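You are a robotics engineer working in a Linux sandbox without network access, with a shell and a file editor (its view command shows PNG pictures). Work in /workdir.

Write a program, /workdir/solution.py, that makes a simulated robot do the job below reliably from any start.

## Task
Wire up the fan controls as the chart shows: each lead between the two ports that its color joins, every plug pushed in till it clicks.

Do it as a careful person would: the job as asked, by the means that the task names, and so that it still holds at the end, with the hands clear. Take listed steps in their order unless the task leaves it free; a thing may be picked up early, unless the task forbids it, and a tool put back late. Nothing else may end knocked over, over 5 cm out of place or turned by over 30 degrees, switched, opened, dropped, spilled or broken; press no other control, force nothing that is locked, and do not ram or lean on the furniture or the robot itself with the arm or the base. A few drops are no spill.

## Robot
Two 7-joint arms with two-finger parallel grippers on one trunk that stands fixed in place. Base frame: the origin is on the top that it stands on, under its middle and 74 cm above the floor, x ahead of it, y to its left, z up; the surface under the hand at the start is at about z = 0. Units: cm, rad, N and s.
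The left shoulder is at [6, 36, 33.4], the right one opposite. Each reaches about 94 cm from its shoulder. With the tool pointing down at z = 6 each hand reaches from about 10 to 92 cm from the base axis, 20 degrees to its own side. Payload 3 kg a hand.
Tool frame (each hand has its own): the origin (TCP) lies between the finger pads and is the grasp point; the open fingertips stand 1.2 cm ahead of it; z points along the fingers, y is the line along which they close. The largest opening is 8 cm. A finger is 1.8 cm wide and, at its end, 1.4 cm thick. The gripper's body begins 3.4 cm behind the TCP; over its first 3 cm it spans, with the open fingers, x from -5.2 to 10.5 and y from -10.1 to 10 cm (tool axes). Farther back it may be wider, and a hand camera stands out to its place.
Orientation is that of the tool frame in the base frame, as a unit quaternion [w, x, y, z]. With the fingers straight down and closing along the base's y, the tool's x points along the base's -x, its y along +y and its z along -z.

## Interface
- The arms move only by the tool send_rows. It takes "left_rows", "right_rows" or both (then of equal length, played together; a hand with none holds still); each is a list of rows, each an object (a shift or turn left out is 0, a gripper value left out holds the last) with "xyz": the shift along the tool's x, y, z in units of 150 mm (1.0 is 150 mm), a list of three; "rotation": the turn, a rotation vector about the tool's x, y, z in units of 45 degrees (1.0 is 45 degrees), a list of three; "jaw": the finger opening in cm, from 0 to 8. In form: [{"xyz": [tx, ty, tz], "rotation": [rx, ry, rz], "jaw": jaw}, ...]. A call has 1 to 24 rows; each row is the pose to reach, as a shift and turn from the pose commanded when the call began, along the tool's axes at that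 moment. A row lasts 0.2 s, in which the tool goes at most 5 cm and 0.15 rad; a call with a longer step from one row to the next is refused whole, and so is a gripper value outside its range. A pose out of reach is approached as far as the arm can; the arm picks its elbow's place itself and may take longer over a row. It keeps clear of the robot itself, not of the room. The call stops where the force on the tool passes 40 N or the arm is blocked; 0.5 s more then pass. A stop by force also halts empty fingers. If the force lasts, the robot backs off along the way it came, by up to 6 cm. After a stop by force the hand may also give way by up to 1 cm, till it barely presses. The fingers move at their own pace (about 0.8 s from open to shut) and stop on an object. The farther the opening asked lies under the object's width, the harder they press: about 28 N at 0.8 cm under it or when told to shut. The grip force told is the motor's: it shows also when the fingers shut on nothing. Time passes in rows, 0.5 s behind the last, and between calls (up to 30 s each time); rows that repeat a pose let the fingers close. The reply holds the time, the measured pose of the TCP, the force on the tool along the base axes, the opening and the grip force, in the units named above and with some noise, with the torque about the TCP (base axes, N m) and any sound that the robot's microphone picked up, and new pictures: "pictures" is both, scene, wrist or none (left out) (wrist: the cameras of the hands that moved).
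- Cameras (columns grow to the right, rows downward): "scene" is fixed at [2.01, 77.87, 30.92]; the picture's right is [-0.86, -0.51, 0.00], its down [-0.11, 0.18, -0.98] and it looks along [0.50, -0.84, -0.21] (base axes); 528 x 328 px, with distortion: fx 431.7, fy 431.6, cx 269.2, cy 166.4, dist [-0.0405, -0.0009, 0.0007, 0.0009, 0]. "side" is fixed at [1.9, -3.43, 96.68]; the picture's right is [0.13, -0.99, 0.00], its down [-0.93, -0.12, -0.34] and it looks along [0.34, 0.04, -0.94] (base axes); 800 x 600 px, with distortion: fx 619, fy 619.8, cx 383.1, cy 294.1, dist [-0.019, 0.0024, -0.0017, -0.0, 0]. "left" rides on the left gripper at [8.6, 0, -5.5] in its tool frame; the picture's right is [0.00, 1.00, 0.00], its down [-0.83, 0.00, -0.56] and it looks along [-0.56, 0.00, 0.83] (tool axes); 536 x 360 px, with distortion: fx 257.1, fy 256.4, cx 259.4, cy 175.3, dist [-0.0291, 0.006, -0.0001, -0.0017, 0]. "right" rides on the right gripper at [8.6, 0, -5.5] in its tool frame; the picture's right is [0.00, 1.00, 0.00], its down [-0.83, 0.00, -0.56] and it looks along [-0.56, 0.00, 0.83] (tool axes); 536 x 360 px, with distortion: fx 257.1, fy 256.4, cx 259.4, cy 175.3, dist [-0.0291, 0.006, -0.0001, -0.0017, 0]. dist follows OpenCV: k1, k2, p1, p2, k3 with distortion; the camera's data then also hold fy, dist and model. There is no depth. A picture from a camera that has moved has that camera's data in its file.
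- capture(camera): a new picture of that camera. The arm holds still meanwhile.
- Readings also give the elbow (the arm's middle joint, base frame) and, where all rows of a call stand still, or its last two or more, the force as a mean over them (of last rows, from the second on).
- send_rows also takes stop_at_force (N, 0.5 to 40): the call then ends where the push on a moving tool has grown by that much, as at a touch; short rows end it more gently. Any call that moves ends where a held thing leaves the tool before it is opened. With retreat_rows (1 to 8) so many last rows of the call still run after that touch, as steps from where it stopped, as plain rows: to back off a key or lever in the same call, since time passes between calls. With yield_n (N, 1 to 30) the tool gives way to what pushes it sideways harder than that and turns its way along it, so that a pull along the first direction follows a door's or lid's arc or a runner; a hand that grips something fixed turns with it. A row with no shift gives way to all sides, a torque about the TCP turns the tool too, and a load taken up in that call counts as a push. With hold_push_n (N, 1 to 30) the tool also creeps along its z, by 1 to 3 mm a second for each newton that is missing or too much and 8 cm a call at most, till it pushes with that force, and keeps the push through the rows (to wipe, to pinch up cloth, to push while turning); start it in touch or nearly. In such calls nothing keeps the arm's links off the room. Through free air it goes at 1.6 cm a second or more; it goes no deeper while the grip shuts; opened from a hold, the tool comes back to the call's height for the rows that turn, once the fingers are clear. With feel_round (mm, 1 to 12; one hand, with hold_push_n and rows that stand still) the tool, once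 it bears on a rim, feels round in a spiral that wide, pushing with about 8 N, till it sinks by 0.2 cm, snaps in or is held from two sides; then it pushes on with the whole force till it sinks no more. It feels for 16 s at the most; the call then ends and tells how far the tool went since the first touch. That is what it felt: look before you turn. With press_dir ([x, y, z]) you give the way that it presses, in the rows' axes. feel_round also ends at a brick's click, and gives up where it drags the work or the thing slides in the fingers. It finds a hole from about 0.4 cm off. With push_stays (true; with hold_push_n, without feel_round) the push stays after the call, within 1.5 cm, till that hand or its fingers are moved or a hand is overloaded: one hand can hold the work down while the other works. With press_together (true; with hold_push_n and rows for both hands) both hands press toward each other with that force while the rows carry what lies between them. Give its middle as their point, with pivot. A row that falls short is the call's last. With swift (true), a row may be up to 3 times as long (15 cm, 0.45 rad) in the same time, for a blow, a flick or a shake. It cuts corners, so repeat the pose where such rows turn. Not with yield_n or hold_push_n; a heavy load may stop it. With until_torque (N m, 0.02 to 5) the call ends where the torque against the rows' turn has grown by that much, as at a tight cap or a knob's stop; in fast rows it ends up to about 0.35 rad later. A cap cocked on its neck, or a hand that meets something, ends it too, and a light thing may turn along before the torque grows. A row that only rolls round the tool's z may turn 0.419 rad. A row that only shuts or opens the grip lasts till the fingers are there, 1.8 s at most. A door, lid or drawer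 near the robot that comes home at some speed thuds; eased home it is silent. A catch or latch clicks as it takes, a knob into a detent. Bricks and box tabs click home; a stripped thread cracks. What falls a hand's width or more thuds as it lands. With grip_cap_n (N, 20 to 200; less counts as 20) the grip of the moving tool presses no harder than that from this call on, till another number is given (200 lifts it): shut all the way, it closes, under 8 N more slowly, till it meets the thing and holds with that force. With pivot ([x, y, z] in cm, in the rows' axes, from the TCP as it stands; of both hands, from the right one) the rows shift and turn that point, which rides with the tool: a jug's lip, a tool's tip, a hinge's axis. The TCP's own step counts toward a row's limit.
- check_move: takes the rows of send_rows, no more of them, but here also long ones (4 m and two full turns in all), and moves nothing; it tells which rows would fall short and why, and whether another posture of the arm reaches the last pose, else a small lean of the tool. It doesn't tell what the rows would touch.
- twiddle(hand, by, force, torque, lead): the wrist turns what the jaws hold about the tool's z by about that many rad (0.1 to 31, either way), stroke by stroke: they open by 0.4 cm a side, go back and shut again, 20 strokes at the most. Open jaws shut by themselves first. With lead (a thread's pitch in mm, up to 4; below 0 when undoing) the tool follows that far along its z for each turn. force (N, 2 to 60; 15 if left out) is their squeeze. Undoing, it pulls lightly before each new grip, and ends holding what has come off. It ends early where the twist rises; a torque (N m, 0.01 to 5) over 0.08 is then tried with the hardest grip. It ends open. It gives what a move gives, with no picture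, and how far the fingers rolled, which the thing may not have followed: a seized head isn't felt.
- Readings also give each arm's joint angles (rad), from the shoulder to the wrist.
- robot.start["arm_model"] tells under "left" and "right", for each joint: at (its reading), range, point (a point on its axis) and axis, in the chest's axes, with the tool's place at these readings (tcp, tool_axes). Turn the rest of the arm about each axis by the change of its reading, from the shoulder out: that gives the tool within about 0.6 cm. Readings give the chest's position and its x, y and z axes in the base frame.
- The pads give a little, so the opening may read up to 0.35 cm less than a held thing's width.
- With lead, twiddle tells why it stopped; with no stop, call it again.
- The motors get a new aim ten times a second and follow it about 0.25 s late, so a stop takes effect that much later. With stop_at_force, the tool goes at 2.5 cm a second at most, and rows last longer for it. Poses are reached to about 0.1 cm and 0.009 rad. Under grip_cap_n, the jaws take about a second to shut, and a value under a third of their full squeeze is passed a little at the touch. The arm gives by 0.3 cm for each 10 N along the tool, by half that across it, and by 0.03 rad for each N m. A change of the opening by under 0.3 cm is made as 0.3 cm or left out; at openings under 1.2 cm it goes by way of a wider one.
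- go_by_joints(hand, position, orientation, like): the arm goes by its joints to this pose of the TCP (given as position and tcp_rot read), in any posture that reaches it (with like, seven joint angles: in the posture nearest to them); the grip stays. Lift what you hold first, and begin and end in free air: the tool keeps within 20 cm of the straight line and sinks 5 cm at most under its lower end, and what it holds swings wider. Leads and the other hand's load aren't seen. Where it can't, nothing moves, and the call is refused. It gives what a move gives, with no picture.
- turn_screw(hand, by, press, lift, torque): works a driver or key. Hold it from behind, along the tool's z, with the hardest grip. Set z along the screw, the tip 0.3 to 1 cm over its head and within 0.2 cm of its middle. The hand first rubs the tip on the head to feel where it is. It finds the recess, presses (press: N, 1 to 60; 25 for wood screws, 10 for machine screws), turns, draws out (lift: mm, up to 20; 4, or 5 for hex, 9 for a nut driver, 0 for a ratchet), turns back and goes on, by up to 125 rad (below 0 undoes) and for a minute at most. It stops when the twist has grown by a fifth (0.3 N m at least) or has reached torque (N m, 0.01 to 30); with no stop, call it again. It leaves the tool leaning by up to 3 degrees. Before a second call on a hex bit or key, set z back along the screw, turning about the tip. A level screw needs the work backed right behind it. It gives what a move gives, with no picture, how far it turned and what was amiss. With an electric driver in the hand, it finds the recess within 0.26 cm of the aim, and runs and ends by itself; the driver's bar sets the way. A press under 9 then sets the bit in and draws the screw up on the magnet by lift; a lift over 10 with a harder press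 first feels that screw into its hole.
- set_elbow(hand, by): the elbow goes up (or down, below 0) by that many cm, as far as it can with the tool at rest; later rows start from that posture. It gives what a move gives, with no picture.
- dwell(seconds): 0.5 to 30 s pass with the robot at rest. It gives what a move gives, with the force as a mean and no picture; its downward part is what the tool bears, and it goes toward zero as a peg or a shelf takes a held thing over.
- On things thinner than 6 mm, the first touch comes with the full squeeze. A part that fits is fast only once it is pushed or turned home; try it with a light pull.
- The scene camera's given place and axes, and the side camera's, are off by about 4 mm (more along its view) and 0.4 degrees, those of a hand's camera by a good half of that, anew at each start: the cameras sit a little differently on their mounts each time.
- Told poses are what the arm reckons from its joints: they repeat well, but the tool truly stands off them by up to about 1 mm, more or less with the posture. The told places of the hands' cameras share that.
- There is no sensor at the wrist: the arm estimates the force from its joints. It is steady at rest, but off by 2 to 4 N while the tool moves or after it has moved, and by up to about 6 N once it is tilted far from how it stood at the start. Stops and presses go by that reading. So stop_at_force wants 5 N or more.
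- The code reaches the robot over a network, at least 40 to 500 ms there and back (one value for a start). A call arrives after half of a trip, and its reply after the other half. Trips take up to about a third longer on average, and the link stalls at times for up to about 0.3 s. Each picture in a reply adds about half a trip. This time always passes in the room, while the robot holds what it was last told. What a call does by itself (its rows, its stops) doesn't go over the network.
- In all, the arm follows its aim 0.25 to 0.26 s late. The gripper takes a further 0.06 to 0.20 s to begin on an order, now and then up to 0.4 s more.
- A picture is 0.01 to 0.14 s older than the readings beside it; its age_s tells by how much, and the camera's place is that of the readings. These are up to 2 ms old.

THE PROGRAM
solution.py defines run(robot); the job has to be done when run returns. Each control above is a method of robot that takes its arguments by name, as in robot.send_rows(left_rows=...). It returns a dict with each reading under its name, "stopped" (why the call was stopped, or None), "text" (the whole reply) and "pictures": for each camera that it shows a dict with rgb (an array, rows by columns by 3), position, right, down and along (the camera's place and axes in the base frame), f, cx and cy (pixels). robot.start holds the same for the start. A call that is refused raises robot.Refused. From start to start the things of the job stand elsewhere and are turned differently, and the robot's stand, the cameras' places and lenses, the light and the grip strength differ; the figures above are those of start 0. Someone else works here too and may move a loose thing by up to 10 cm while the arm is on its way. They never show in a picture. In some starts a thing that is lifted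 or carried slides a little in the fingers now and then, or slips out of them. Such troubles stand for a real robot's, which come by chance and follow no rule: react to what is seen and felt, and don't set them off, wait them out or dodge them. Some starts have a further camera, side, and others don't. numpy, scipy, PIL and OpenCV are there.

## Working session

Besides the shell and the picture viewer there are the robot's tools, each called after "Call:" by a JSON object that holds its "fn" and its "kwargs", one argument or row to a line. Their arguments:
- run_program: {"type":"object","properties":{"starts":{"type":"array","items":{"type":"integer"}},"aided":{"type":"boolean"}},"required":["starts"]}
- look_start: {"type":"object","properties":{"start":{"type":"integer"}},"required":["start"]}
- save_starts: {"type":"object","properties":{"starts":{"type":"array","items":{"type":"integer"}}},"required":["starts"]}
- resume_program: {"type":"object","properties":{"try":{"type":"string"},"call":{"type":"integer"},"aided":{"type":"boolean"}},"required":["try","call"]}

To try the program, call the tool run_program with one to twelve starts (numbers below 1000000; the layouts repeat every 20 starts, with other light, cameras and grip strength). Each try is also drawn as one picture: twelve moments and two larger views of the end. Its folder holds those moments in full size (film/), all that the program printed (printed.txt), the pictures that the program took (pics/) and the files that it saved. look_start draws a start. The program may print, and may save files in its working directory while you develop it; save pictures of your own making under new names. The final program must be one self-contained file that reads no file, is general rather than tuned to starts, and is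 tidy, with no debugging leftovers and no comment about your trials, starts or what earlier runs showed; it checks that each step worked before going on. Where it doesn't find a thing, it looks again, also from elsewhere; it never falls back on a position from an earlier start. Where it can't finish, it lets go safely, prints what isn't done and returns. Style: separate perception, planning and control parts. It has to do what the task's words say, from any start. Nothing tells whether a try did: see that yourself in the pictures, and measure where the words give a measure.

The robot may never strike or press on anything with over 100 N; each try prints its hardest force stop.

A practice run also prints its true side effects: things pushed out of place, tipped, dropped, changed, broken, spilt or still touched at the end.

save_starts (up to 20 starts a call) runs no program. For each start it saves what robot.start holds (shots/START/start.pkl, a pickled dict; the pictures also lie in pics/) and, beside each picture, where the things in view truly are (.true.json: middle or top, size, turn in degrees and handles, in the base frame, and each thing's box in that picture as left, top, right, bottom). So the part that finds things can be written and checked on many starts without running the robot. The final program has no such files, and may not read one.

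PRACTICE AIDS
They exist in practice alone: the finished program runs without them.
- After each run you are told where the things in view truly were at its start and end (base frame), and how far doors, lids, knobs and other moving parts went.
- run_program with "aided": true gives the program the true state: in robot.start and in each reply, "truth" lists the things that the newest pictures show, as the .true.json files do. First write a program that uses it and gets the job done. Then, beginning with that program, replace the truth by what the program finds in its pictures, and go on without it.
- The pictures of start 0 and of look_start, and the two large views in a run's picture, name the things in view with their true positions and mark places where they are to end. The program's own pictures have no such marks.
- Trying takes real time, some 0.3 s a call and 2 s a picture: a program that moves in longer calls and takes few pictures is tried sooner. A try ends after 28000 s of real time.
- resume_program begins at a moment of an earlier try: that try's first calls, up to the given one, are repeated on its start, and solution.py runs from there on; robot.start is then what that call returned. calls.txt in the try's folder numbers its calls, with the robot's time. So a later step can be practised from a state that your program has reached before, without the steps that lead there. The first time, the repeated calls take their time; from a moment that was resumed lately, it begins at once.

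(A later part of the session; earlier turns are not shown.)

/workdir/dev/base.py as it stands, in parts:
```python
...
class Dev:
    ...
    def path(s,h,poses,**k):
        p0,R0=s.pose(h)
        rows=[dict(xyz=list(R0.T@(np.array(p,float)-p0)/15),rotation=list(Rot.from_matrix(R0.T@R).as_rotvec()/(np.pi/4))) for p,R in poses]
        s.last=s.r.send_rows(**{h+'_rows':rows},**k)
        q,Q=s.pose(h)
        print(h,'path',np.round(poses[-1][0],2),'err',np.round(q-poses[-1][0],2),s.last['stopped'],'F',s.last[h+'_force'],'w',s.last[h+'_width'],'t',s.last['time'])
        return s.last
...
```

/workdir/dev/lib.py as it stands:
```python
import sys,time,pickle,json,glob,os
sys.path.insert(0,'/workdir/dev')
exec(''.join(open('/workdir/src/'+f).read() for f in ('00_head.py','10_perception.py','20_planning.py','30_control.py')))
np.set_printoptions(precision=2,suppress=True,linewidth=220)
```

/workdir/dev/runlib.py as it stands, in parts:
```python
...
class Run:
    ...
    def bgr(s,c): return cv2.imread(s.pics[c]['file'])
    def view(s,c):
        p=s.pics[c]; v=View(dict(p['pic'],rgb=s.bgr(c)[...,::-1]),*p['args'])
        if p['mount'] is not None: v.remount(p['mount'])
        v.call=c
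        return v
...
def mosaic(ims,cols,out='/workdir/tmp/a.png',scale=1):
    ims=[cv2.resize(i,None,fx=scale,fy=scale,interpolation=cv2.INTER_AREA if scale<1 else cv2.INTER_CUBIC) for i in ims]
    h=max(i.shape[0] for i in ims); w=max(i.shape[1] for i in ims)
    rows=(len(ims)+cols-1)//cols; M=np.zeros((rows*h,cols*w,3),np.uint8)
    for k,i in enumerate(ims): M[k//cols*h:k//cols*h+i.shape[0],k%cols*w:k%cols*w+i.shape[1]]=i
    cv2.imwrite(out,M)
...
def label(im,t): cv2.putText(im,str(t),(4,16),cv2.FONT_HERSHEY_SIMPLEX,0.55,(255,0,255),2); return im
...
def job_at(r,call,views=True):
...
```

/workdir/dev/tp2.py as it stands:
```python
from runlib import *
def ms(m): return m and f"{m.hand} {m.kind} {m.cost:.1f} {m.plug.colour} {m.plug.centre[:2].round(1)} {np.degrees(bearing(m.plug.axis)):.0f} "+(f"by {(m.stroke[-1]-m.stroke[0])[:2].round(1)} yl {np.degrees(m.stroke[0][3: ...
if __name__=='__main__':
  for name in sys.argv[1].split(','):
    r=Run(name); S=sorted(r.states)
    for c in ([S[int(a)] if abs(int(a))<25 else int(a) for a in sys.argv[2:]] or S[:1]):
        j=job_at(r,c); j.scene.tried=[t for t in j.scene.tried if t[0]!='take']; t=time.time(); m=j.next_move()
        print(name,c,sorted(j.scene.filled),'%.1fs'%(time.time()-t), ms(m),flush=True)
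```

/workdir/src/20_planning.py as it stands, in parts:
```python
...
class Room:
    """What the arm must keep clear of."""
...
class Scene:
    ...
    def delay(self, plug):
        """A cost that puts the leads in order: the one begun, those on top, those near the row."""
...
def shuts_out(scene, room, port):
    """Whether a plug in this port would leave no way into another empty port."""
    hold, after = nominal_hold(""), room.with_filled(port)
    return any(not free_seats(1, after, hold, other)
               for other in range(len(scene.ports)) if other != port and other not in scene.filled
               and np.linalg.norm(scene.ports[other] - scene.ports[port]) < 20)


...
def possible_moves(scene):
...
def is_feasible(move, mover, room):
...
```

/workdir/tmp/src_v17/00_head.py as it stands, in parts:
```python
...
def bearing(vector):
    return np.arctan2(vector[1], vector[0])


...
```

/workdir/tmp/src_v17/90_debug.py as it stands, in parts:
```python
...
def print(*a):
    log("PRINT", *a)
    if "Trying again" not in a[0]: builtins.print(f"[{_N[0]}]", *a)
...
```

```bash
cd /workdir; for s in 0 2 11; do echo == $s; grep "  X \|pinch\|SURVEY\|stop\|SETB\|grip" runs/021_start$s/dbg.txt | cut -c1-200 | awk 'NR<4 || /wir/ || /SURVEY|SETB|stop/ {print; next} {printf "%s %s %s | ", $1, "", ""; sub(/.*\] [0-9.]+ \[/,"["); print substr($0,1,22)}' | tr -s ' ' | paste -sd' ' | fold -w 4000; done; python - <<'E'
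import sys; sys.path.insert(0,'dev')
from runlib import *
ims=[]
for name in ('021_start0','021_start2','021_start11'):
    r=Run(name); s=r.states[sorted(r.states)[-1]]
    ims+= [label(r.bgr(c),f'{name} {c}') for c in s['views'] if (lambda v: v.origin[1]<-10)(r.view(c))][:2]
mosaic(ims,2)
E
```

```text
== 0
[44] SURVEY right t=80 cpu 6.5 filled [] chart [53.86 11.09] -1.4 views [34, 36, 38, 40, 42, 44] [44] grip 3.7125 [50.59 5.97 1.38] [-21.41 -7. ] 4 [ 49.33 -30.56 1.68] [48] pinch 0.27 28.5 [64] X [50.62 5.98 1.41] 0.27 [0.3 0.1 1.2] [-11. 2.1 28.3] [('bla', (46.4, 16.7), 0), ('bla', (57.9, -16.2), 0), ('wir', (63.5, 11.5), -93.0)] [65] | [-0.4 0.5 -0.2] [-11. [66] | [-0.5 1.5 -0.6] [-11. [69] X [50.54 3.96 1.64] 0.27 [1.5 0.3 0.6] [-11.2 2.3 28.3] [('bla', (46.0, 14.6), 0), ('bla', (58.0, -16.1), 0), ('wir', (63.5, 11.5), -93.0)] [70] | [ 1. -0.1 0.8] [-11. [71] | [0.6 1. 0.4] [-11.1  [74] X [50.41 1.04 1.67] 0.27 [0.7 0.7 0.6] [-11.3 2.2 28.2] [('bla', (45.4, 11.5), 0), ('bla', (57.8, -15.9), 0), ('wir', (63.5, 11.4), -93.0)] [75] | [1.1 1.2 1.6] [-11.4  [76] | [1.2 1.1 1.7] [-11.3  [79] X [50.31 -1.9 1.67] 0.27 [0.3 0.9 1.5] [-11. 2.1 28.1] [('bla', (45.1, 8.6), 0), ('bla', (57.2, -15.4), 0), ('wir', (63.5, 11.4), -93.0)] [80] | [ 0.4 -0.4 0.8] [-11. [81] | [ 1. -0.6 0.7] [-11. [84] X [50.28 -4.89 1.66] 0.27 [ 1.5 -0.5 1.7] [-11. 2. 28.] [('bla', (45.0, 5.5), 0), ('bla', (57.0, -15.4), 0), ('wir', (63.5, 11.4), -93.0)] [85] | [1.3 0.6 0.5] [-10.9  [86] | [1.5 2.7 0.5] [-10.9  [89] X [50.28 -7.67 1.72] 0.27 [0.9 3.7 0.1] [-10.7 0.6 28. ] [('bla', (45.0, 2.7), 0), ('bla', (57.9, -14.0), 0), ('wir', (63.5, 11.4), -93.0)] [90] | [ 0.9 5.1 -0.2] [-11. [91] | [ 1.9 6.6 -0.7] [-10. [94] X [ 50.24 -10.43 1.76] 0.27 [ 3.1 10.4 -1.4] [-8.2 -5.1 27. ] [('bla', (45.3, 0.0),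 0), ('bla', (58.8, -13.8), 0), ('wir', (63.7, 11.0), -92.0)] [95] | [ 5.9 15.9 -1.8] [-7.7 [96] | [ 9.4 21.6 -1.2] [ -8. [99] X [ 50.3 -12.91 1.96] 0.27 [ 9.3 20.8 -1.5] [ -8.1 -13.7 26.4] [('bla', (45.4, -2.7), 0), ('bla', (45.4, -2.4), 0), ('bla', (60.9, -14.0), 0), ('bla', (61.2, -13.4), 0), ('wir', (64.0, 10. [100] | [ 8.7 22.1 -0.5] [ -7. [101] | [1.8 9.7 0.2] [ -6.7 - [104] X [ 49.88 -16.62 1.74] 0.25 [ 1. 4.4 -1.1] [ -6.2 -14.1 25.8] [('bla', (45.4, -6.0), 0), ('bla', (60.3, -12.3), 0), ('wir', (64.2, 10.1), -89.0), ('wir', (64.2, 10.2), -89.0)] [105] | [ 4.3 12.4 -1.8] [ -5. [106] | [ 6. 15.7 -0.7] [ -5. [109] X [ 49.81 -19.49 1.79] 0.25 [ 1.9 3.7 -1.1] [ -5.1 -13.8 25.2] [('bla', (45.3, -8.9), 0), ('bla', (63.1, -3.3), 0), ('bla', (63.2, -3.4), 0), ('wir', (64.3, 10.1), -89.0), ('wir', (64.3,  [110] | [ 5.5 15.9 -1.6] [ -4. [111] | [ 7.8 21.2 -1.7] [ -4. [114] X [ 49.98 -21.77 1.99] 0.27 [ 8.7 21.6 -0.8] [ -6.5 -14.6 27.2] [('bla', (45.2, -11.2), 0), ('bla', (63.1, -3.9), 0), ('wir', (64.5, 9.9), -88.0)] [115] | [ 8.5 22.3 1.2] [ -8. [116] | [ 8.7 23.9 -1. ] [ -9. [119] X [ 49.81 -24.81 2. ] 0.27 [ 8.1 19. -0.6] [-10.8 -16.4 29. ] [('bla', (45.1, -14.3), 0), ('bla', (62.2, -5.0), 0), ('wir', (64.4, 9.6), -87.0)] [120] | [ 8.5 18.2 -0.5] [-10. [121] | [ 9.8 21.3 0.1] [-10. [124] X [ 49.33 -28.58 1.9 ] 0.25 [ 1.5 -1.5 0.8] [-8.2 -8.1 25.4] [('bla', (45.2, -17.9), 0), ('bla', (60.8, -14.0), 0), ('wir', (64.5, 10.3), -88.0)] [125] | [ 0.9 -1.2 0.4] [-8.  [126] | [ 0.9 -0.5 0. ] [-8.1 [146] SURVEY right t=207 cpu 5.1 filled [] chart [54.97 10.39] 2.9 views [136, 138, 140, 142, 144, 146]
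== 2
[44] SURVEY right t=86 cpu 9.6 filled [] chart [53.39 4.57] -0.2 views [34, 36, 38, 40, 42, 44] [44] grip 3.8625000000000003 [49.93 0.39 1.38] [-20.23 -7. ] 4 [ 49.71 -38.16 1.68] [48] pinch 0.24 39.7 [64] X [49.94 0.33 1.4 ] 0.24 [ 0.8 -2.2 0. ] [-5.7 2.7 28.1] [('bla', (44.6, 9.6), 0), ('bla', (55.4, -23.3), 0), ('wir', (63.1, 4.8), -92.0)] [65] | [-0.7 -2.1 -1.3] [-5.7 [66] | [-0.4 -0.4 0.2] [-5.6 [69] X [49.89 -1.57 1.63] 0.24 [ 0.7 -0.6 0. ] [-5.8 2.7 28.1] [('bla', (44.8, 7.9), 0), ('bla', (44.9, 7.9), 0), ('bla', (55.1, -23.1), 0), ('bla', (55.1, -23.0), 0), ('wir', (63.1, 4.8), -92.0 [70] | [ 0.3 -0.2 0.1] [-5.8 [71] | [-0.6 -1.4 -1.2] [-5.7 [74] X [49.91 -4.53 1.64] 0.24 [-0.7 0.8 -0.4] [-5.5 2.5 27.9] [('bla', (44.9, 4.9), 0), ('bla', (55.1, -22.8), 0), ('wir', (63.1, 4.8), -92.0)] [75] | [-1.2 -0.4 0.3] [-5.6 [76] | [-1.3 -0.1 -0.1] [-5.6 [79] X [49.9 -7.55 1.66] 0.24 [ 0.1 -0.1 1.6] [-5.6 2.5 27.8] [('bla', (45.3, 2.1), 0), ('bla', (55.2, -22.6), 0), ('wir', (63.1, 4.8), -92.0)] [80] | [ 0.4 -0.7 -0.3] [-5.6 [81] | [ 0.8 -0.4 -0.7] [-5.5 [84] X [ 49.82 -10.51 1.71] 0.24 [ 0.3 0.1 -1.6] [-5.6 2.4 27.8] [('bla', (45.6, -0.8), 0), ('bla', (55.3, -22.4), 0), ('wir', (63.1, 4.8), -92.0)] [85] | [-0.2 -1.5 -0.2] [-5.6 [86] | [ 1. -1.5 -0.8] [-5.5 [89] X [ 49.77 -13.4 1.72] 0.24 [-0.3 -0.7 1.1] [-5.5 2.4 27.8] [('bla', (45.7, -3.8), 0), ('bla', (55.4, -22.3), 0), ('wir', (63.1, 4.8), -92.0)] [90] | [ 0.6 -2.7 0.6] [-5.5 [91] | [ 0.2 0.2 -0.4] [-5.4 [94] X [ 49.83 -16.41 1.67] 0.24 [-1. 0.9 -0.5] [-5.3 2.4 27.7] [('bla', (45.6, -6.8), 0), ('bla', (55.4, -22.3), 0), ('wir', (63.1, 4.8), -92.0)] [95] | [-0.6 0.7 -1.1] [-5.4 [96] | [ 0.8 0.7 -0.2] [-5.3 [99] X [ 49.86 -19.38 1.71] 0.24 [ 0.4 -0.2 -0.7] [-5.3 2.3 27.6] [('bla', (45.6, -9.8), 0), ('bla', (55.8, -22.1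), 0), ('wir', (63.1, 4.8), -92.0)] [100] | [ 1.7 3.6 -1.1] [-5.5 [101] | [ 0.6 6.9 -1.3] [-5.7 [104] X [ 49.91 -22.1 1.81] 0.24 [2. 7.3 0.2] [-4.3 -0.2 26.8] [('bla', (45.6, -12.4), 0), ('bla', (60.2, -20.5), 0), ('bla', (60.3, -20.5), 0), ('wir', (63.3, 4.6), -92.0)] [105] | [ 2.3 6.1 -0.7] [-4.  [106] | [ 2. 7.3 -0.7] [-3.6 [109] X [ 49.82 -25.17 1.79] 0.24 [1.1 6.8 0.2] [-3.7 -1.3 26.7] [('bla', (45.7, -15.5), 0), ('bla', (63.7, -20.4), 0), ('bla', (63.8, -20.4), 0), ('wir', (63.3, 4.6), -92.0)] [110] | [0.1 5.1 0.7] [-3.1 -1 [111] | [3.5 8.6 0.1] [-2.7 -2 [114] X [ 49.87 -27.77 1.85] 0.24 [ 3.5 11.7 -0.9] [-1.4 -4.7 26.2] [('bla', (45.7, -18.1), 0), ('bla', (45.8, -18.0), 0), ('bla', (65.1, -19.8), 0), ('wir', (63.4, 4.3), -91.0)] [115] | [-0.2 0. 0.7] [-0.8 [116] | [ 1. -2.4 -0.5] [-1.  [119] X [ 49.72 -31.27 1.81] 0.2 [-0.2 -0.5 0.7] [-0.9 -6.1 25.9] [('bla', (44.5, -21.9), 0), ('bla', (66.8, -20.4), 0), ('wir', (63.5, 4.2), -90.0)] [120] | [ 0.7 -1. -1.1] [-1.4 [121] | [1.6 0.3 0.3] [-1.1 -5 [124] X [ 49.69 -34.26 1.84] 0.2 [ 0.2 -0.9 -1.6] [-1.3 -5.1 26.3] [('bla', (44.2, -25.0), 0), ('bla', (66.7, -20.7), 0), ('wir', (63.5, 4.3), -90.0)] [125] | [ 0.6 -0.3 -2.1] [-1.1 [126] | [ 0.2 -0.1 1.1] [-1.3 [129] X [ 49.72 -37.27 1.83] 0.2 [-0.3 -1.8 1. ] [-1.1 -4.6 25.8] [('bla', (43.7, -28.2), 0), ('bla', (66.0, -21.2), 0), ('wir', (63.5, 4.3), -90.0)] [130] | [ 0.1 -1.4 1.1] [-1.3 [150] SURVEY right t=227 cpu 7.4 filled [] chart [53.65 4.78] 0.5 views [140, 142, 144, 146, 148, 150]
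== 11
[44] SURVEY right t=83 cpu 8.0 filled [] chart [53.82 6.46] 2.5 views [34, 36, 38, 40, 42, 44] [44] grip 1.9625 [51.8 -7.87 1.38] [-7.46 -7. ] 2.5 [ 51.77 -26.41 1.68] [48] pinch 0.23 42.8 [64] X [51.86 -7.87 1.4 ] 0.23 [-2.7 -0.9 1.6] [-5.2 6. 27.4] [('wir', (63.6, 7.4), -89.0), ('yel', (45.7, 12.5), 0), ('yel', (60.5, -16.5), 0)] [65] | [-0.4 -1.3 -0.5] [-5.4 [66] | [-3.5 3.6 -0.2] [-3.5 [69] X [51.68 -9.62 1.69] 0.23 [-4.5 4.7 1.8] [-2.8 3.7 24. ] [('wir', (63.8, 7.2), -88.0), ('yel', (45.2, 11.3), 0), ('yel', (45.2, 11.4), 0), ('yel', (61.2, -16.5), 0)] [70] | [-2.1 2.8 0.9] [-3.6 [71] | [-3.5 -0.1 1.6] [-2.8 [74] X [ 51.79 -12.7 1.66] 0.23 [-2.3 3.6 -1.6] [-2.5 3.5 24. ] [('wir', (63.8, 7.2), -88.0), ('yel', (45.0, 8.3), 0), ('yel', (61.3, -16.5), 0)] [75] | [-1.5 2.7 -0.6] [-2.4 [76] | [ 2.7 10. -0.9] [-3.6 [79] X [ 51.98 -15.13 1.79] 0.23 [ 4.5 13.4 -1.5] [-5.4 -2.9 23.6] [('wir', (63.6, 6.8), -88.0), ('yel', (44.9, 5.8), 0), ('yel', (62.7, -11.1), 0)] [80] | [ 6.1 19. -0.5] [-5.6 [81] | [ 6.7 21.3 -0.4] [-4.4 [84] X [ 51.98 -17.62 1.85] 0.27 [ 8.1 20.9 -1.3] [ -5.1 -10.1 23.8] [('wir', (63.5, 6.4), -88.0), ('yel', (44.8, 3.1), 0), ('yel', (44.8, 3.2), 0)] [85] | [ 8.6 23.6 -0.7] [ -5. [86] | [ 7.2 25.8 -0.4] [ -3. [89] X [ 51.64 -21.57 1.73] 0.16 [-1. 1.8 0.3] [-5.4 -5.4 25.3] [('wir', (63.6, 6.6), -88.0), ('yel', (44.9, -0.7), 0), ('yel', (59.8, -12.3), 0)] [90] | [-0.7 2.8 1.3] [-4.8 [91] | [0.5 0.4 0.2] [-4.4 -4 [94] X [ 51.63 -24.5 1.73] 0.16 [ 0.8 -0.9 0. ] [-4.2 -4.5 24.9] [('wir', (63.6, 6.7), -88.0), ('yel', (44.8, -3.5), 0), ('yel', (58.9, -14.5), 0)] [95] | [-0.8 -0.1 0.3] [-4.4 [96] | [-1.1 -1.3 0.1] [-4.1 [116] SURVEY right t=190 cpu 5.8 filled [] chart [53.99 6.79] 2.1 views [106, 108, 110, 112, 114, 116]
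```

View /workdir/tmp/a.png

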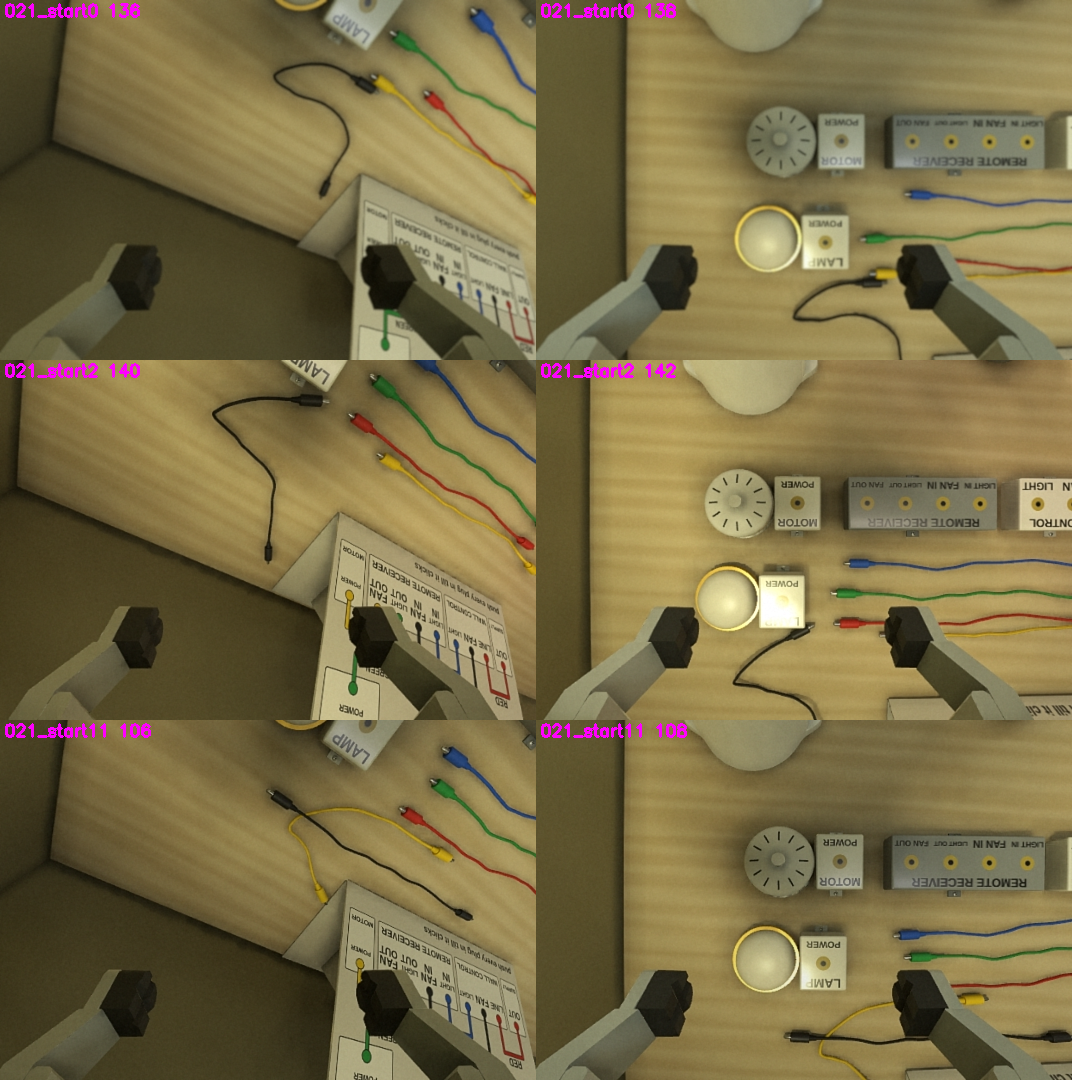

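```bash
cd /workdir; python tmp/sum.py 017 0 1 2 3 4 7 10 11 14 19 | cut -c1-1500
```

```text
017_start0 |38L red(42,-10,-94)>1!|86R red(42,32,1)>0!|128R blu(35,23,87)>3!|175R blu(41,-7,-21)>4!|215R bla(58,-17,-91)>drag|233L bla(41,-11,-112)>drag|255L gre(39,-19,-85)>drag|273L gre(35,-20,-105)>push|288L gre(37,-20,-89)>push|304L bla(35,-14,-109)>drag|322L gre(36,-17,-78)>drag|340L gre(36,-20,-77)>drag|358L gre(36,-17,-77)>drag|376L gre(36,-20,-77)>drag|394L gre(36,-17,-77)>drag|412L bla(33,-12,-123)>2 stop@427 <left arm was held up: stopped in row 3 (le> thud, thud|436L gre(36,-20,-71)>drag|453L gre(34,-17,-71)>drag|470L gre(36,-20,-71)>drag|487L gre(34,-17,-71)>drag M1|518L gre(34,-20,-71)>drag|535L gre(35,-21,-70)>drag|552L gre(34,-18,-70)>drag|569R yel(43,17,65)>drag|589L gre(36,-21,-71)>push M1 M1|621L yel(38,-11,-65)>drag M1 M1|653L yel(34,-17,-72)>drag|670L yel(34,-19,-72)>drag|687L yel(34,-16,-71)>drag|704L yel(34,-19,-70)>drag|721L yel(34,-16,-69)>drag|738L yel(34,-19,-69)>drag|755L gre(39,-21,-67)>drag|772R gre(35,15,95)>drag|791R gre(36,24,95)>push|806R gre(39,24,83)>push|822L yel(34,-16,-69)>drag|841L yel(36,-19,-68)>drag|858L yel(36,-21,-68)>drag|875L yel(36,-18,-67)>drag|892L yel(36,-21,-68)>drag|909L yel(36,-18,-67)>drag|926L yel(36,-21,-67)>drag M1 M1|957R gre(36,24,94)>drag|977R gre(36,33,94)>push|993L yel(36,-18,-66)>drag M1 M1|1026L yel(36,-21,-66)>drag|1043R yel(33,17,59)>drag|1063L bla(31,36,-23)>drag <fingers came down on something>|1080L yel(35,-15,-75)>drag
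017_start1 |38L red(41,-19,-93)>0!|86L red(40,10,-18)>1 <there is no room round plug>|99L red(40,10,-18)>drag|117L red(44,13,9)>1!|156L blu(46,-23,-70)>4!|201L blu(41,16,18)>3!|240R bla(55,-27,-84)>drag|255L bla(41,-19,-111)>5 <plug can't be brought to its port as it is>|275R bla(41,-20,-111)>push|293R bla(36,-17,-151)>push|309L bla(36,-14,-169)>drag|329L bla(36,-16,-153)>drag|347L bla(35,-19,-135)>5 stop@368 stop@369 <left arm was held up: stopped in row 4 (le> M2 M2|393R yel(42,24,94)>push M2 M2|425R bla(41,15,58)>drag M2 M2|457R bla(34,17,93)>drag stop@461 <right arm was held up: stopped in row 3 (r> M2 M2|484R gre(33,26,118)>push M2 M2|514R bla(34,17,93)>drag <fingers came down on something> M2 M2|543R gre(34,26,109)>drag <right arm was held up: it fell short> M2 M1|580R bla(35,5,-161)>drag HARD@581 <right arm was held up: stopped in row 13 (> M1 M1|604R bla(36,4,-164)>drag <plug is no longer where it was> M1 M1|629R yel(37,26,109)>drag|647R gre(35,34,105)>push|663R bla(36,25,32)>drag M1 M1|695L bla(37,7,-141)>drag <plug is no longer where it was> M1|723R yel(34,23,63)>drag <fingers came down on something> M2 M1|754R yel(35,23,64)>drag <fingers came down on something> M1|782L yel(35,23,61)>drag M1 M1|816 none M1|832L bla(37,7,-146)>drag <plug is no longer where it was> M1|852L yel(34,31,62)>drag|869L yel(35,39,53)>drag HARD@870 <left arm was held up: stopped in row 15 (l>|878L bla(34,49,-19)>drag HARD@879 <left arm was held up: stopped in row 15 (l> M2 HARD@892 <left arm 
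017_start2 |38R blu(35,15,90)>3!|85R blu(45,-10,5)>4 <plug has turned too far in fingers>|112R blu(48,-7,9)>4!|149L red(43,-22,-89)>0!|198L red(41,7,-9)>1!|236L bla(55,-24,-84)>drag|254L bla(45,-25,-101)>drag|272L gre(38,-23,-85)>drag|290L gre(35,-26,-90)>drag|308R gre(39,12,88)>push|326R yel(45,20,83)>push|341 none|357 none|373 none
017_start3 |38L red(41,-16,-92)>1!|85R red(41,34,8)>0!|126R blu(34,19,88)>3 <fingers came down on something>|143R blu(34,19,88)>push|159R blu(40,18,66)>3!|207L blu(38,-10,-37)>4!|246R bla(48,-29,-91)>push|263R bla(57,-28,-60)>drag <plug is no longer where it was>|274R bla(57,-28,-59)>push <plug is no longer where it was>|286R bla(56,-28,-60)>push|302R bla(52,-29,-79)>drag|319L bla(44,-21,-109)>drag|339L bla(42,-18,-123)>2!|386R bla(39,-5,-27)>push|404R bla(42,2,9)>5!|442R gre(41,29,106)>6!|486L gre(26,-10,-180)>RE6 pop!|536L gre(26,-10,-180)>RE6 pop!|583L gre(26,-10,-180)>RE6 pop!|630R gre(45,3,10)>drag|650L gre(26,-10,-180)>RE6 pop!|700L yel(55,-24,-59)>drag|717L yel(47,13,58)>push|732R yel(43,15,70)>8!|778R gre(50,-4,11)>9!|815R bla(26,-5,-12)>5 stop@823 stop@824 <right arm was held up: stopped in row 1 (r>|834R yel(40,-12,37)>7!|872L bla(26,13,-180)>RE2 pop stop@888 <left arm was held up: stopped in row 12 (l>|901L bla(47,-16,-21)>2 stop@912 thud, thud <left arm was held up: stopped in row 6 (le>|921R bla(49,-8,-52)>drag|941L bla(42,-1,-57)>2 popxxxxxxx <plug didn't click>|1095L bla(48,1,-26)>5!|1137L bla(37,8,-85)>push|1153L bla(41,8,-85)>2!
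017_start4 |38R blu(32,19,94)>3!|86R blu(46,-5,6)>4!|122L red(41,-11,-83)>1!|170L red(42,32,16)>0!|209L bla(49,25,90)>push|224R bla(41,24,117)>2!|274R bla(41,-2,-3)>5!|312L gre(36,-19,-91)>6!|358L gre(26,-10,-180)>RE6 pop!|403L gre(26,-10,-180)>RE6 pop!|448L gre(26,-10,-180)>RE6 pop!|495L gre(46,1,8)>drag|514L gre(26,-10,-180)>RE6 pop!|561L yel(46,9,84)>push|576R yel(41,9,107)>8!|622R yel(41,-12,31)>7!|661L gre(50,-10,-31)>drag M1 M1|694L gre(45,-11,-60)>9!|733L bla(26,13,-180)>RE2 pop thud, thud stop@748 <left arm was held up: stopped in row 5 (le>|756R bla(36,11,126)>2 stop@770 stop@771 thud <right arm was held up: stopped in row 7 (r>|780R bla(47,3,-83)>push|795L bla(41,2,-103)>2 thud stop@808 <left arm was held up: stopped in row 11 (l>|816L bla(48,-21,21)>drag|834R bla(45,-11,68)>2 stop@847 stop@848 thud <right arm was held up: stopped in row 4 (r>|857 none|873 none|889 none
017_start7 |38L blu(36,-11,-86)>4!|85R blu(39,17,49)>3!|125L red(43,-10,-89)>1!|173L red(42,32,16)>0!|211L bla(48,21,98)>push|226R bla(42,20,115)>2!|276L bla(26,13,-180)>RE2 pop!|325L bla(44,-3,-8)>5!|361L gre(48,-24,-75)>6!|405L gre(26,-10,-180)>RE6 pop!|452L gre(26,-10,-180)>RE6 pop!|499L gre(26,-10,-180)>RE6 pop!|547L gre(26,-10,-180)>RE6 pop!|595R yel(44,11,82)>8!|641L gre(49,-5,-29)>9!|682R yel(41,-10,35)>7 <plug has turned too far in fingers>|710R yel(44,-8,12)>7!
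017_start10 |38R blu(33,14,89)>3!|85R blu(42,-13,-14)>4!|123L red(43,-22,-89)>1!|172R red(42,27,-0)>0!|212R bla(47,-23,-108)>push|227L bla(44,-22,-128)>5!|277R bla(40,6,33)>drag|298R bla(45,6,11)>2!|336L gre(39,-18,-89)>6!|382L gre(26,-15,-180)>RE6 pop!|428L gre(26,-15,-180)>RE6 pop!|476L gre(26,-15,-180)>RE6 pop!|523L gre(26,-15,-180)>RE6 pop!|570R yel(55,-31,-85)>drag|589 none|605 none|621 none
017_start11 |38R blu(33,22,94)>3!|86R blu(43,-6,-12)>4!|124L red(43,-14,-87)>1!|172L red(42,32,16)>0!|210L bla(49,22,105)>push|225R bla(41,19,135)>2!|276R bla(41,-2,-12)>5!|315L gre(38,-13,-88)>6!|361L gre(26,-10,-180)>RE6 pop!|409L gre(26,-10,-180)>RE6 pop!|457L gre(26,-10,-180)>RE6 pop!|505L gre(26,-10,-180)>RE6 pop!|554L gre(43,4,-6)>drag|572R yel(41,12,107)>8 stop@591 <right arm was held up: stopped in row 7 (r> M1 M1|618L yel(41,16,105)>push M1 M1|650L bla(26,13,-180)>RE2 pop stop@664 thud <left arm was held up: stopped in row 8 (le> M1 M1|687R bla(41,17,140)>drag M1 M1|721 none M1|737R bla(38,23,122)>2 stop@750 <right arm was held up: stopped in row 13 (> M1|768 none M1|784R bla(40,22,110)>2 stop@797 stop@798 thud <right arm was held up: stopped in row 9 (r> M2|816R bla(44,18,127)>drag M1 M1|848R bla(38,24,121)>drag M1 M1|880R bla(37,24,125)>push M1 M1|911L bla(40,23,117)>push M1 M1|943L bla(38,22,151)>2 stop@954 thud <left arm was held up: stopped in row 13 (l> M1 M1|977R bla(46,17,133)>drag M1 M1|1011R bla(38,23,131)>drag M1 M1|1043R bla(37,23,133)>push M1 M1|1072R bla(40,23,115)>drag M1 M1|1104R bla(37,24,123)>push M1 M1|1134L bla(40,23,115)>push M1 M1|1166R bla(38,22,144)>push M1 M1|1198R bla(39,23,128)>drag M1 M1|1231R bla(37,24,122)>drag M1 M1|1263R bla(37,24,122)>push M1 M1|1293L bla(40,23,114)>push M1 M1|1325R bla(38,22,143)>2 stop@1338 stop@1339 thud <right arm was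 held up: stopped in row 8 (r> M1 M1|1365R bla(47,17,116)>drag M1 M1|1397R bla(37,23,133)>drag M1 
017_start14 |38L red(41,-15,-90)>0 thud, thud, thud stop@50 <left arm was held up: stopped in row 17 (l>|58L red(38,1,-142)>0!|105L red(42,12,14)>1!|144L blu(33,-15,-92)>4!|192L blu(43,13,-4)>3!|229L bla(50,-17,-89)>drag|247L bla(40,-17,-91)>2!|297L bla(41,-2,-19)>5!|334L gre(41,8,-21)>6!|376L gre(26,-11,-180)>RE6 pop!|424L gre(26,-10,-180)>RE6 pop!|471L gre(26,-10,-180)>RE6 pop!|519L gre(26,-10,-180)>RE6 pop!|566L yel(46,-16,-91)>push|581L yel(46,21,91)>push|596R yel(41,21,107)>8!|643R gre(42,3,-0)>9!|680R yel(41,-9,35)>7!
017_start19 |35R blu(34,13,89)>4!|83R blu(44,1,3)>3!|120R red(43,9,95)>0!|168R red(41,2,-18)>1!|206R bla(50,17,89)>drag|224R bla(45,23,89)>5!|271R bla(41,-1,22)>2!|308L gre(41,-28,-85)>6!|356L gre(26,-20,-180)>RE6 pop!|404L gre(26,-20,-180)>RE6 pop!|452L gre(26,-20,-180)>RE6 pop!|499L gre(26,-20,-180)>RE6 pop!|547L gre(45,-5,25)>drag|564R yel(39,16,106)>8!|609R gre(48,-9,-3)>9!|646 none|662R yel(41,-20,34)>7!
```

```bash
cd /workdir; cat > dev/tp3.py <<'E'
from tp2 import *
for a in sys.argv[1:]:
    name,c=a.split(':'); r=Run(name); j=job_at(r,int(c)); s=j.scene
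    room=Room([],s.ports,s.chart,s.filled)
    print(a,sorted(s.filled),'chart',s.chart.foot[:2].round(1),'8/9',s.ports[8:,:2].round(1).ravel(),'blocked',[p for p in range(10) if p not in s.filled and shuts_out(s,room,p)])
    print('  ',[(p.colour[:3],*p.centre[:2].round(1).tolist(),int(np.degrees(bearing(p.axis))),round(float(s.delay(p)),1)) for p in s.plugs])
    arms={h:(x.mover,j.room(x,parked=True)) for h,x in j.arms.items()}
    seen={}
    for m in sorted(possible_moves(s),key=lambda m:m.cost):
        k=(m.kind,tuple(m.plug.centre),m.port); seen[k]=seen.get(k,0)+1
        if seen[k]<2: print('    ',ms(m),[h for h in arms if is_feasible(m,*arms[h])])
E
python dev/tp3.py 017_start7:361 017_start7:405 017_start10:336 017_start10:589 017_start2:341 017_start19:646
```

```text
017_start7:361 [0, 1, 2, 3, 4, 5] chart [54. 11.] 8/9 [ 26.1 -24.4  38.8 -26.4] blocked [7, 9]
   [('gre', 38.9, 11.1, 102, 2.7), ('gre', 48.4, -23.8, -75, 2.7), ('yel', 44.1, 11.7, 91, 5.3), ('yel', 44.6, -24.5, -85, 5.3)]
      seat 11.4 green [ 48.4 -23.8] -75 port 6 end [43.8  5.6] ['left']
      seat 11.8 green [38.9 11.1] 102 port 6 end [45.4  3.7] ['right']
      seat 15.5 yellow [44.1 11.7] 91 port 8 end [43.9 -8.3] ['right']
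      drag 16.9 yellow [ 44.6 -24.5] -86 by [-1.6  6. ] yl [-141.    0.] op 5.1 ['left']
017_start7:405 [0, 1, 2, 3, 4, 5, 6] chart [54.1 11. ] 8/9 [ 26.1 -24.4  38.8 -26.4] blocked [7, 9]
   [('gre', 43.4, 3.4, 12, -6.0), ('yel', 44.1, 11.7, 91, 5.3), ('yel', 44.6, -24.6, -85, 5.3)]
      reseat -0.9 green [ 26.  -10.5] -180 port 6 end [45.4  3.7] ['left', 'right']
      seat 15.5 yellow [44.1 11.7] 91 port 8 end [43.9 -8.3] ['right']
      drag 16.9 yellow [ 44.6 -24.6] -85 by [0.4 6. ] yl [-141.    0.] op 5.1 ['left']
017_start10:336 [0, 1, 2, 3, 4, 5] chart [54.5 -3.7] 8/9 [ 25.9 -29.4  38.7 -31.4] blocked [7, 9]
   [('gre', 38.0, 17.9, 94, 1.9), ('gre', 39.1, -18.5, -89, 1.9), ('yel', 52.1, 5.0, 93, 16.1), ('yel', 54.4, -30.8, -86, 4.1)]
      seat 10.4 green [ 39.1 -18.5] -89 port 6 end [42.   2.4] ['left']
      seat 10.5 green [38.  17.9] 94 port 6 end [42.   2.4] ['right']
      drag 14.8 yellow [ 54.4 -30.8] -87 by [-13.4   6. ] yl [-90.   0.] op 2.5 []
      drag 28.2 yellow [52.1  5. ] 93 by [-11.2   0. ] yl [330. -31.] op 5.1 []
017_start10:589 [0, 1, 2, 3, 4, 5, 6] chart [54.5 -3.7] 8/9 [ 25.9 -29.4  38.7 -31.4] blocked [7, 9]
   [('gre', 42.9, -0.8, 21, -6.0), ('yel', 40.8, -25.6, -100, 3.1), ('yel', 52.7, 8.3, 87, 3.1)]
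      reseat -1.3 green [ 26.  -15.5] -180 port 6 end [42.   2.4] ['left', 'right']
      seat 13.5 yellow [ 40.8 -25.6] -100 port 8 end [ 43.8 -13.3] []
017_start2:341 [0, 1, 3, 4] chart [46.1  6.8] 8/9 [ 26.  -29.5  38.7 -31.5] blocked [5, 6, 7, 9]
   [('bla', 47.9, 14.0, 66, 4.8), ('bla', 35.0, -16.1, -119, 4.8), ('gre', 32.8, -23.4, -109, 3.8), ('gre', 36.2, 11.7, 104, 3.8), ('yel', 39.0, 21.0, 95, 13.9), ('yel', 37.9, -15.0, -95, 1.9)]
017_start19:646 [0, 1, 2, 3, 4, 5, 6, 8, 9] chart [54.  -6.6] 8/9 [ 26.  -34.5  38.8 -36.5] blocked []
   [('yel', 24.8, -35.5, 40, -6.0)]
```

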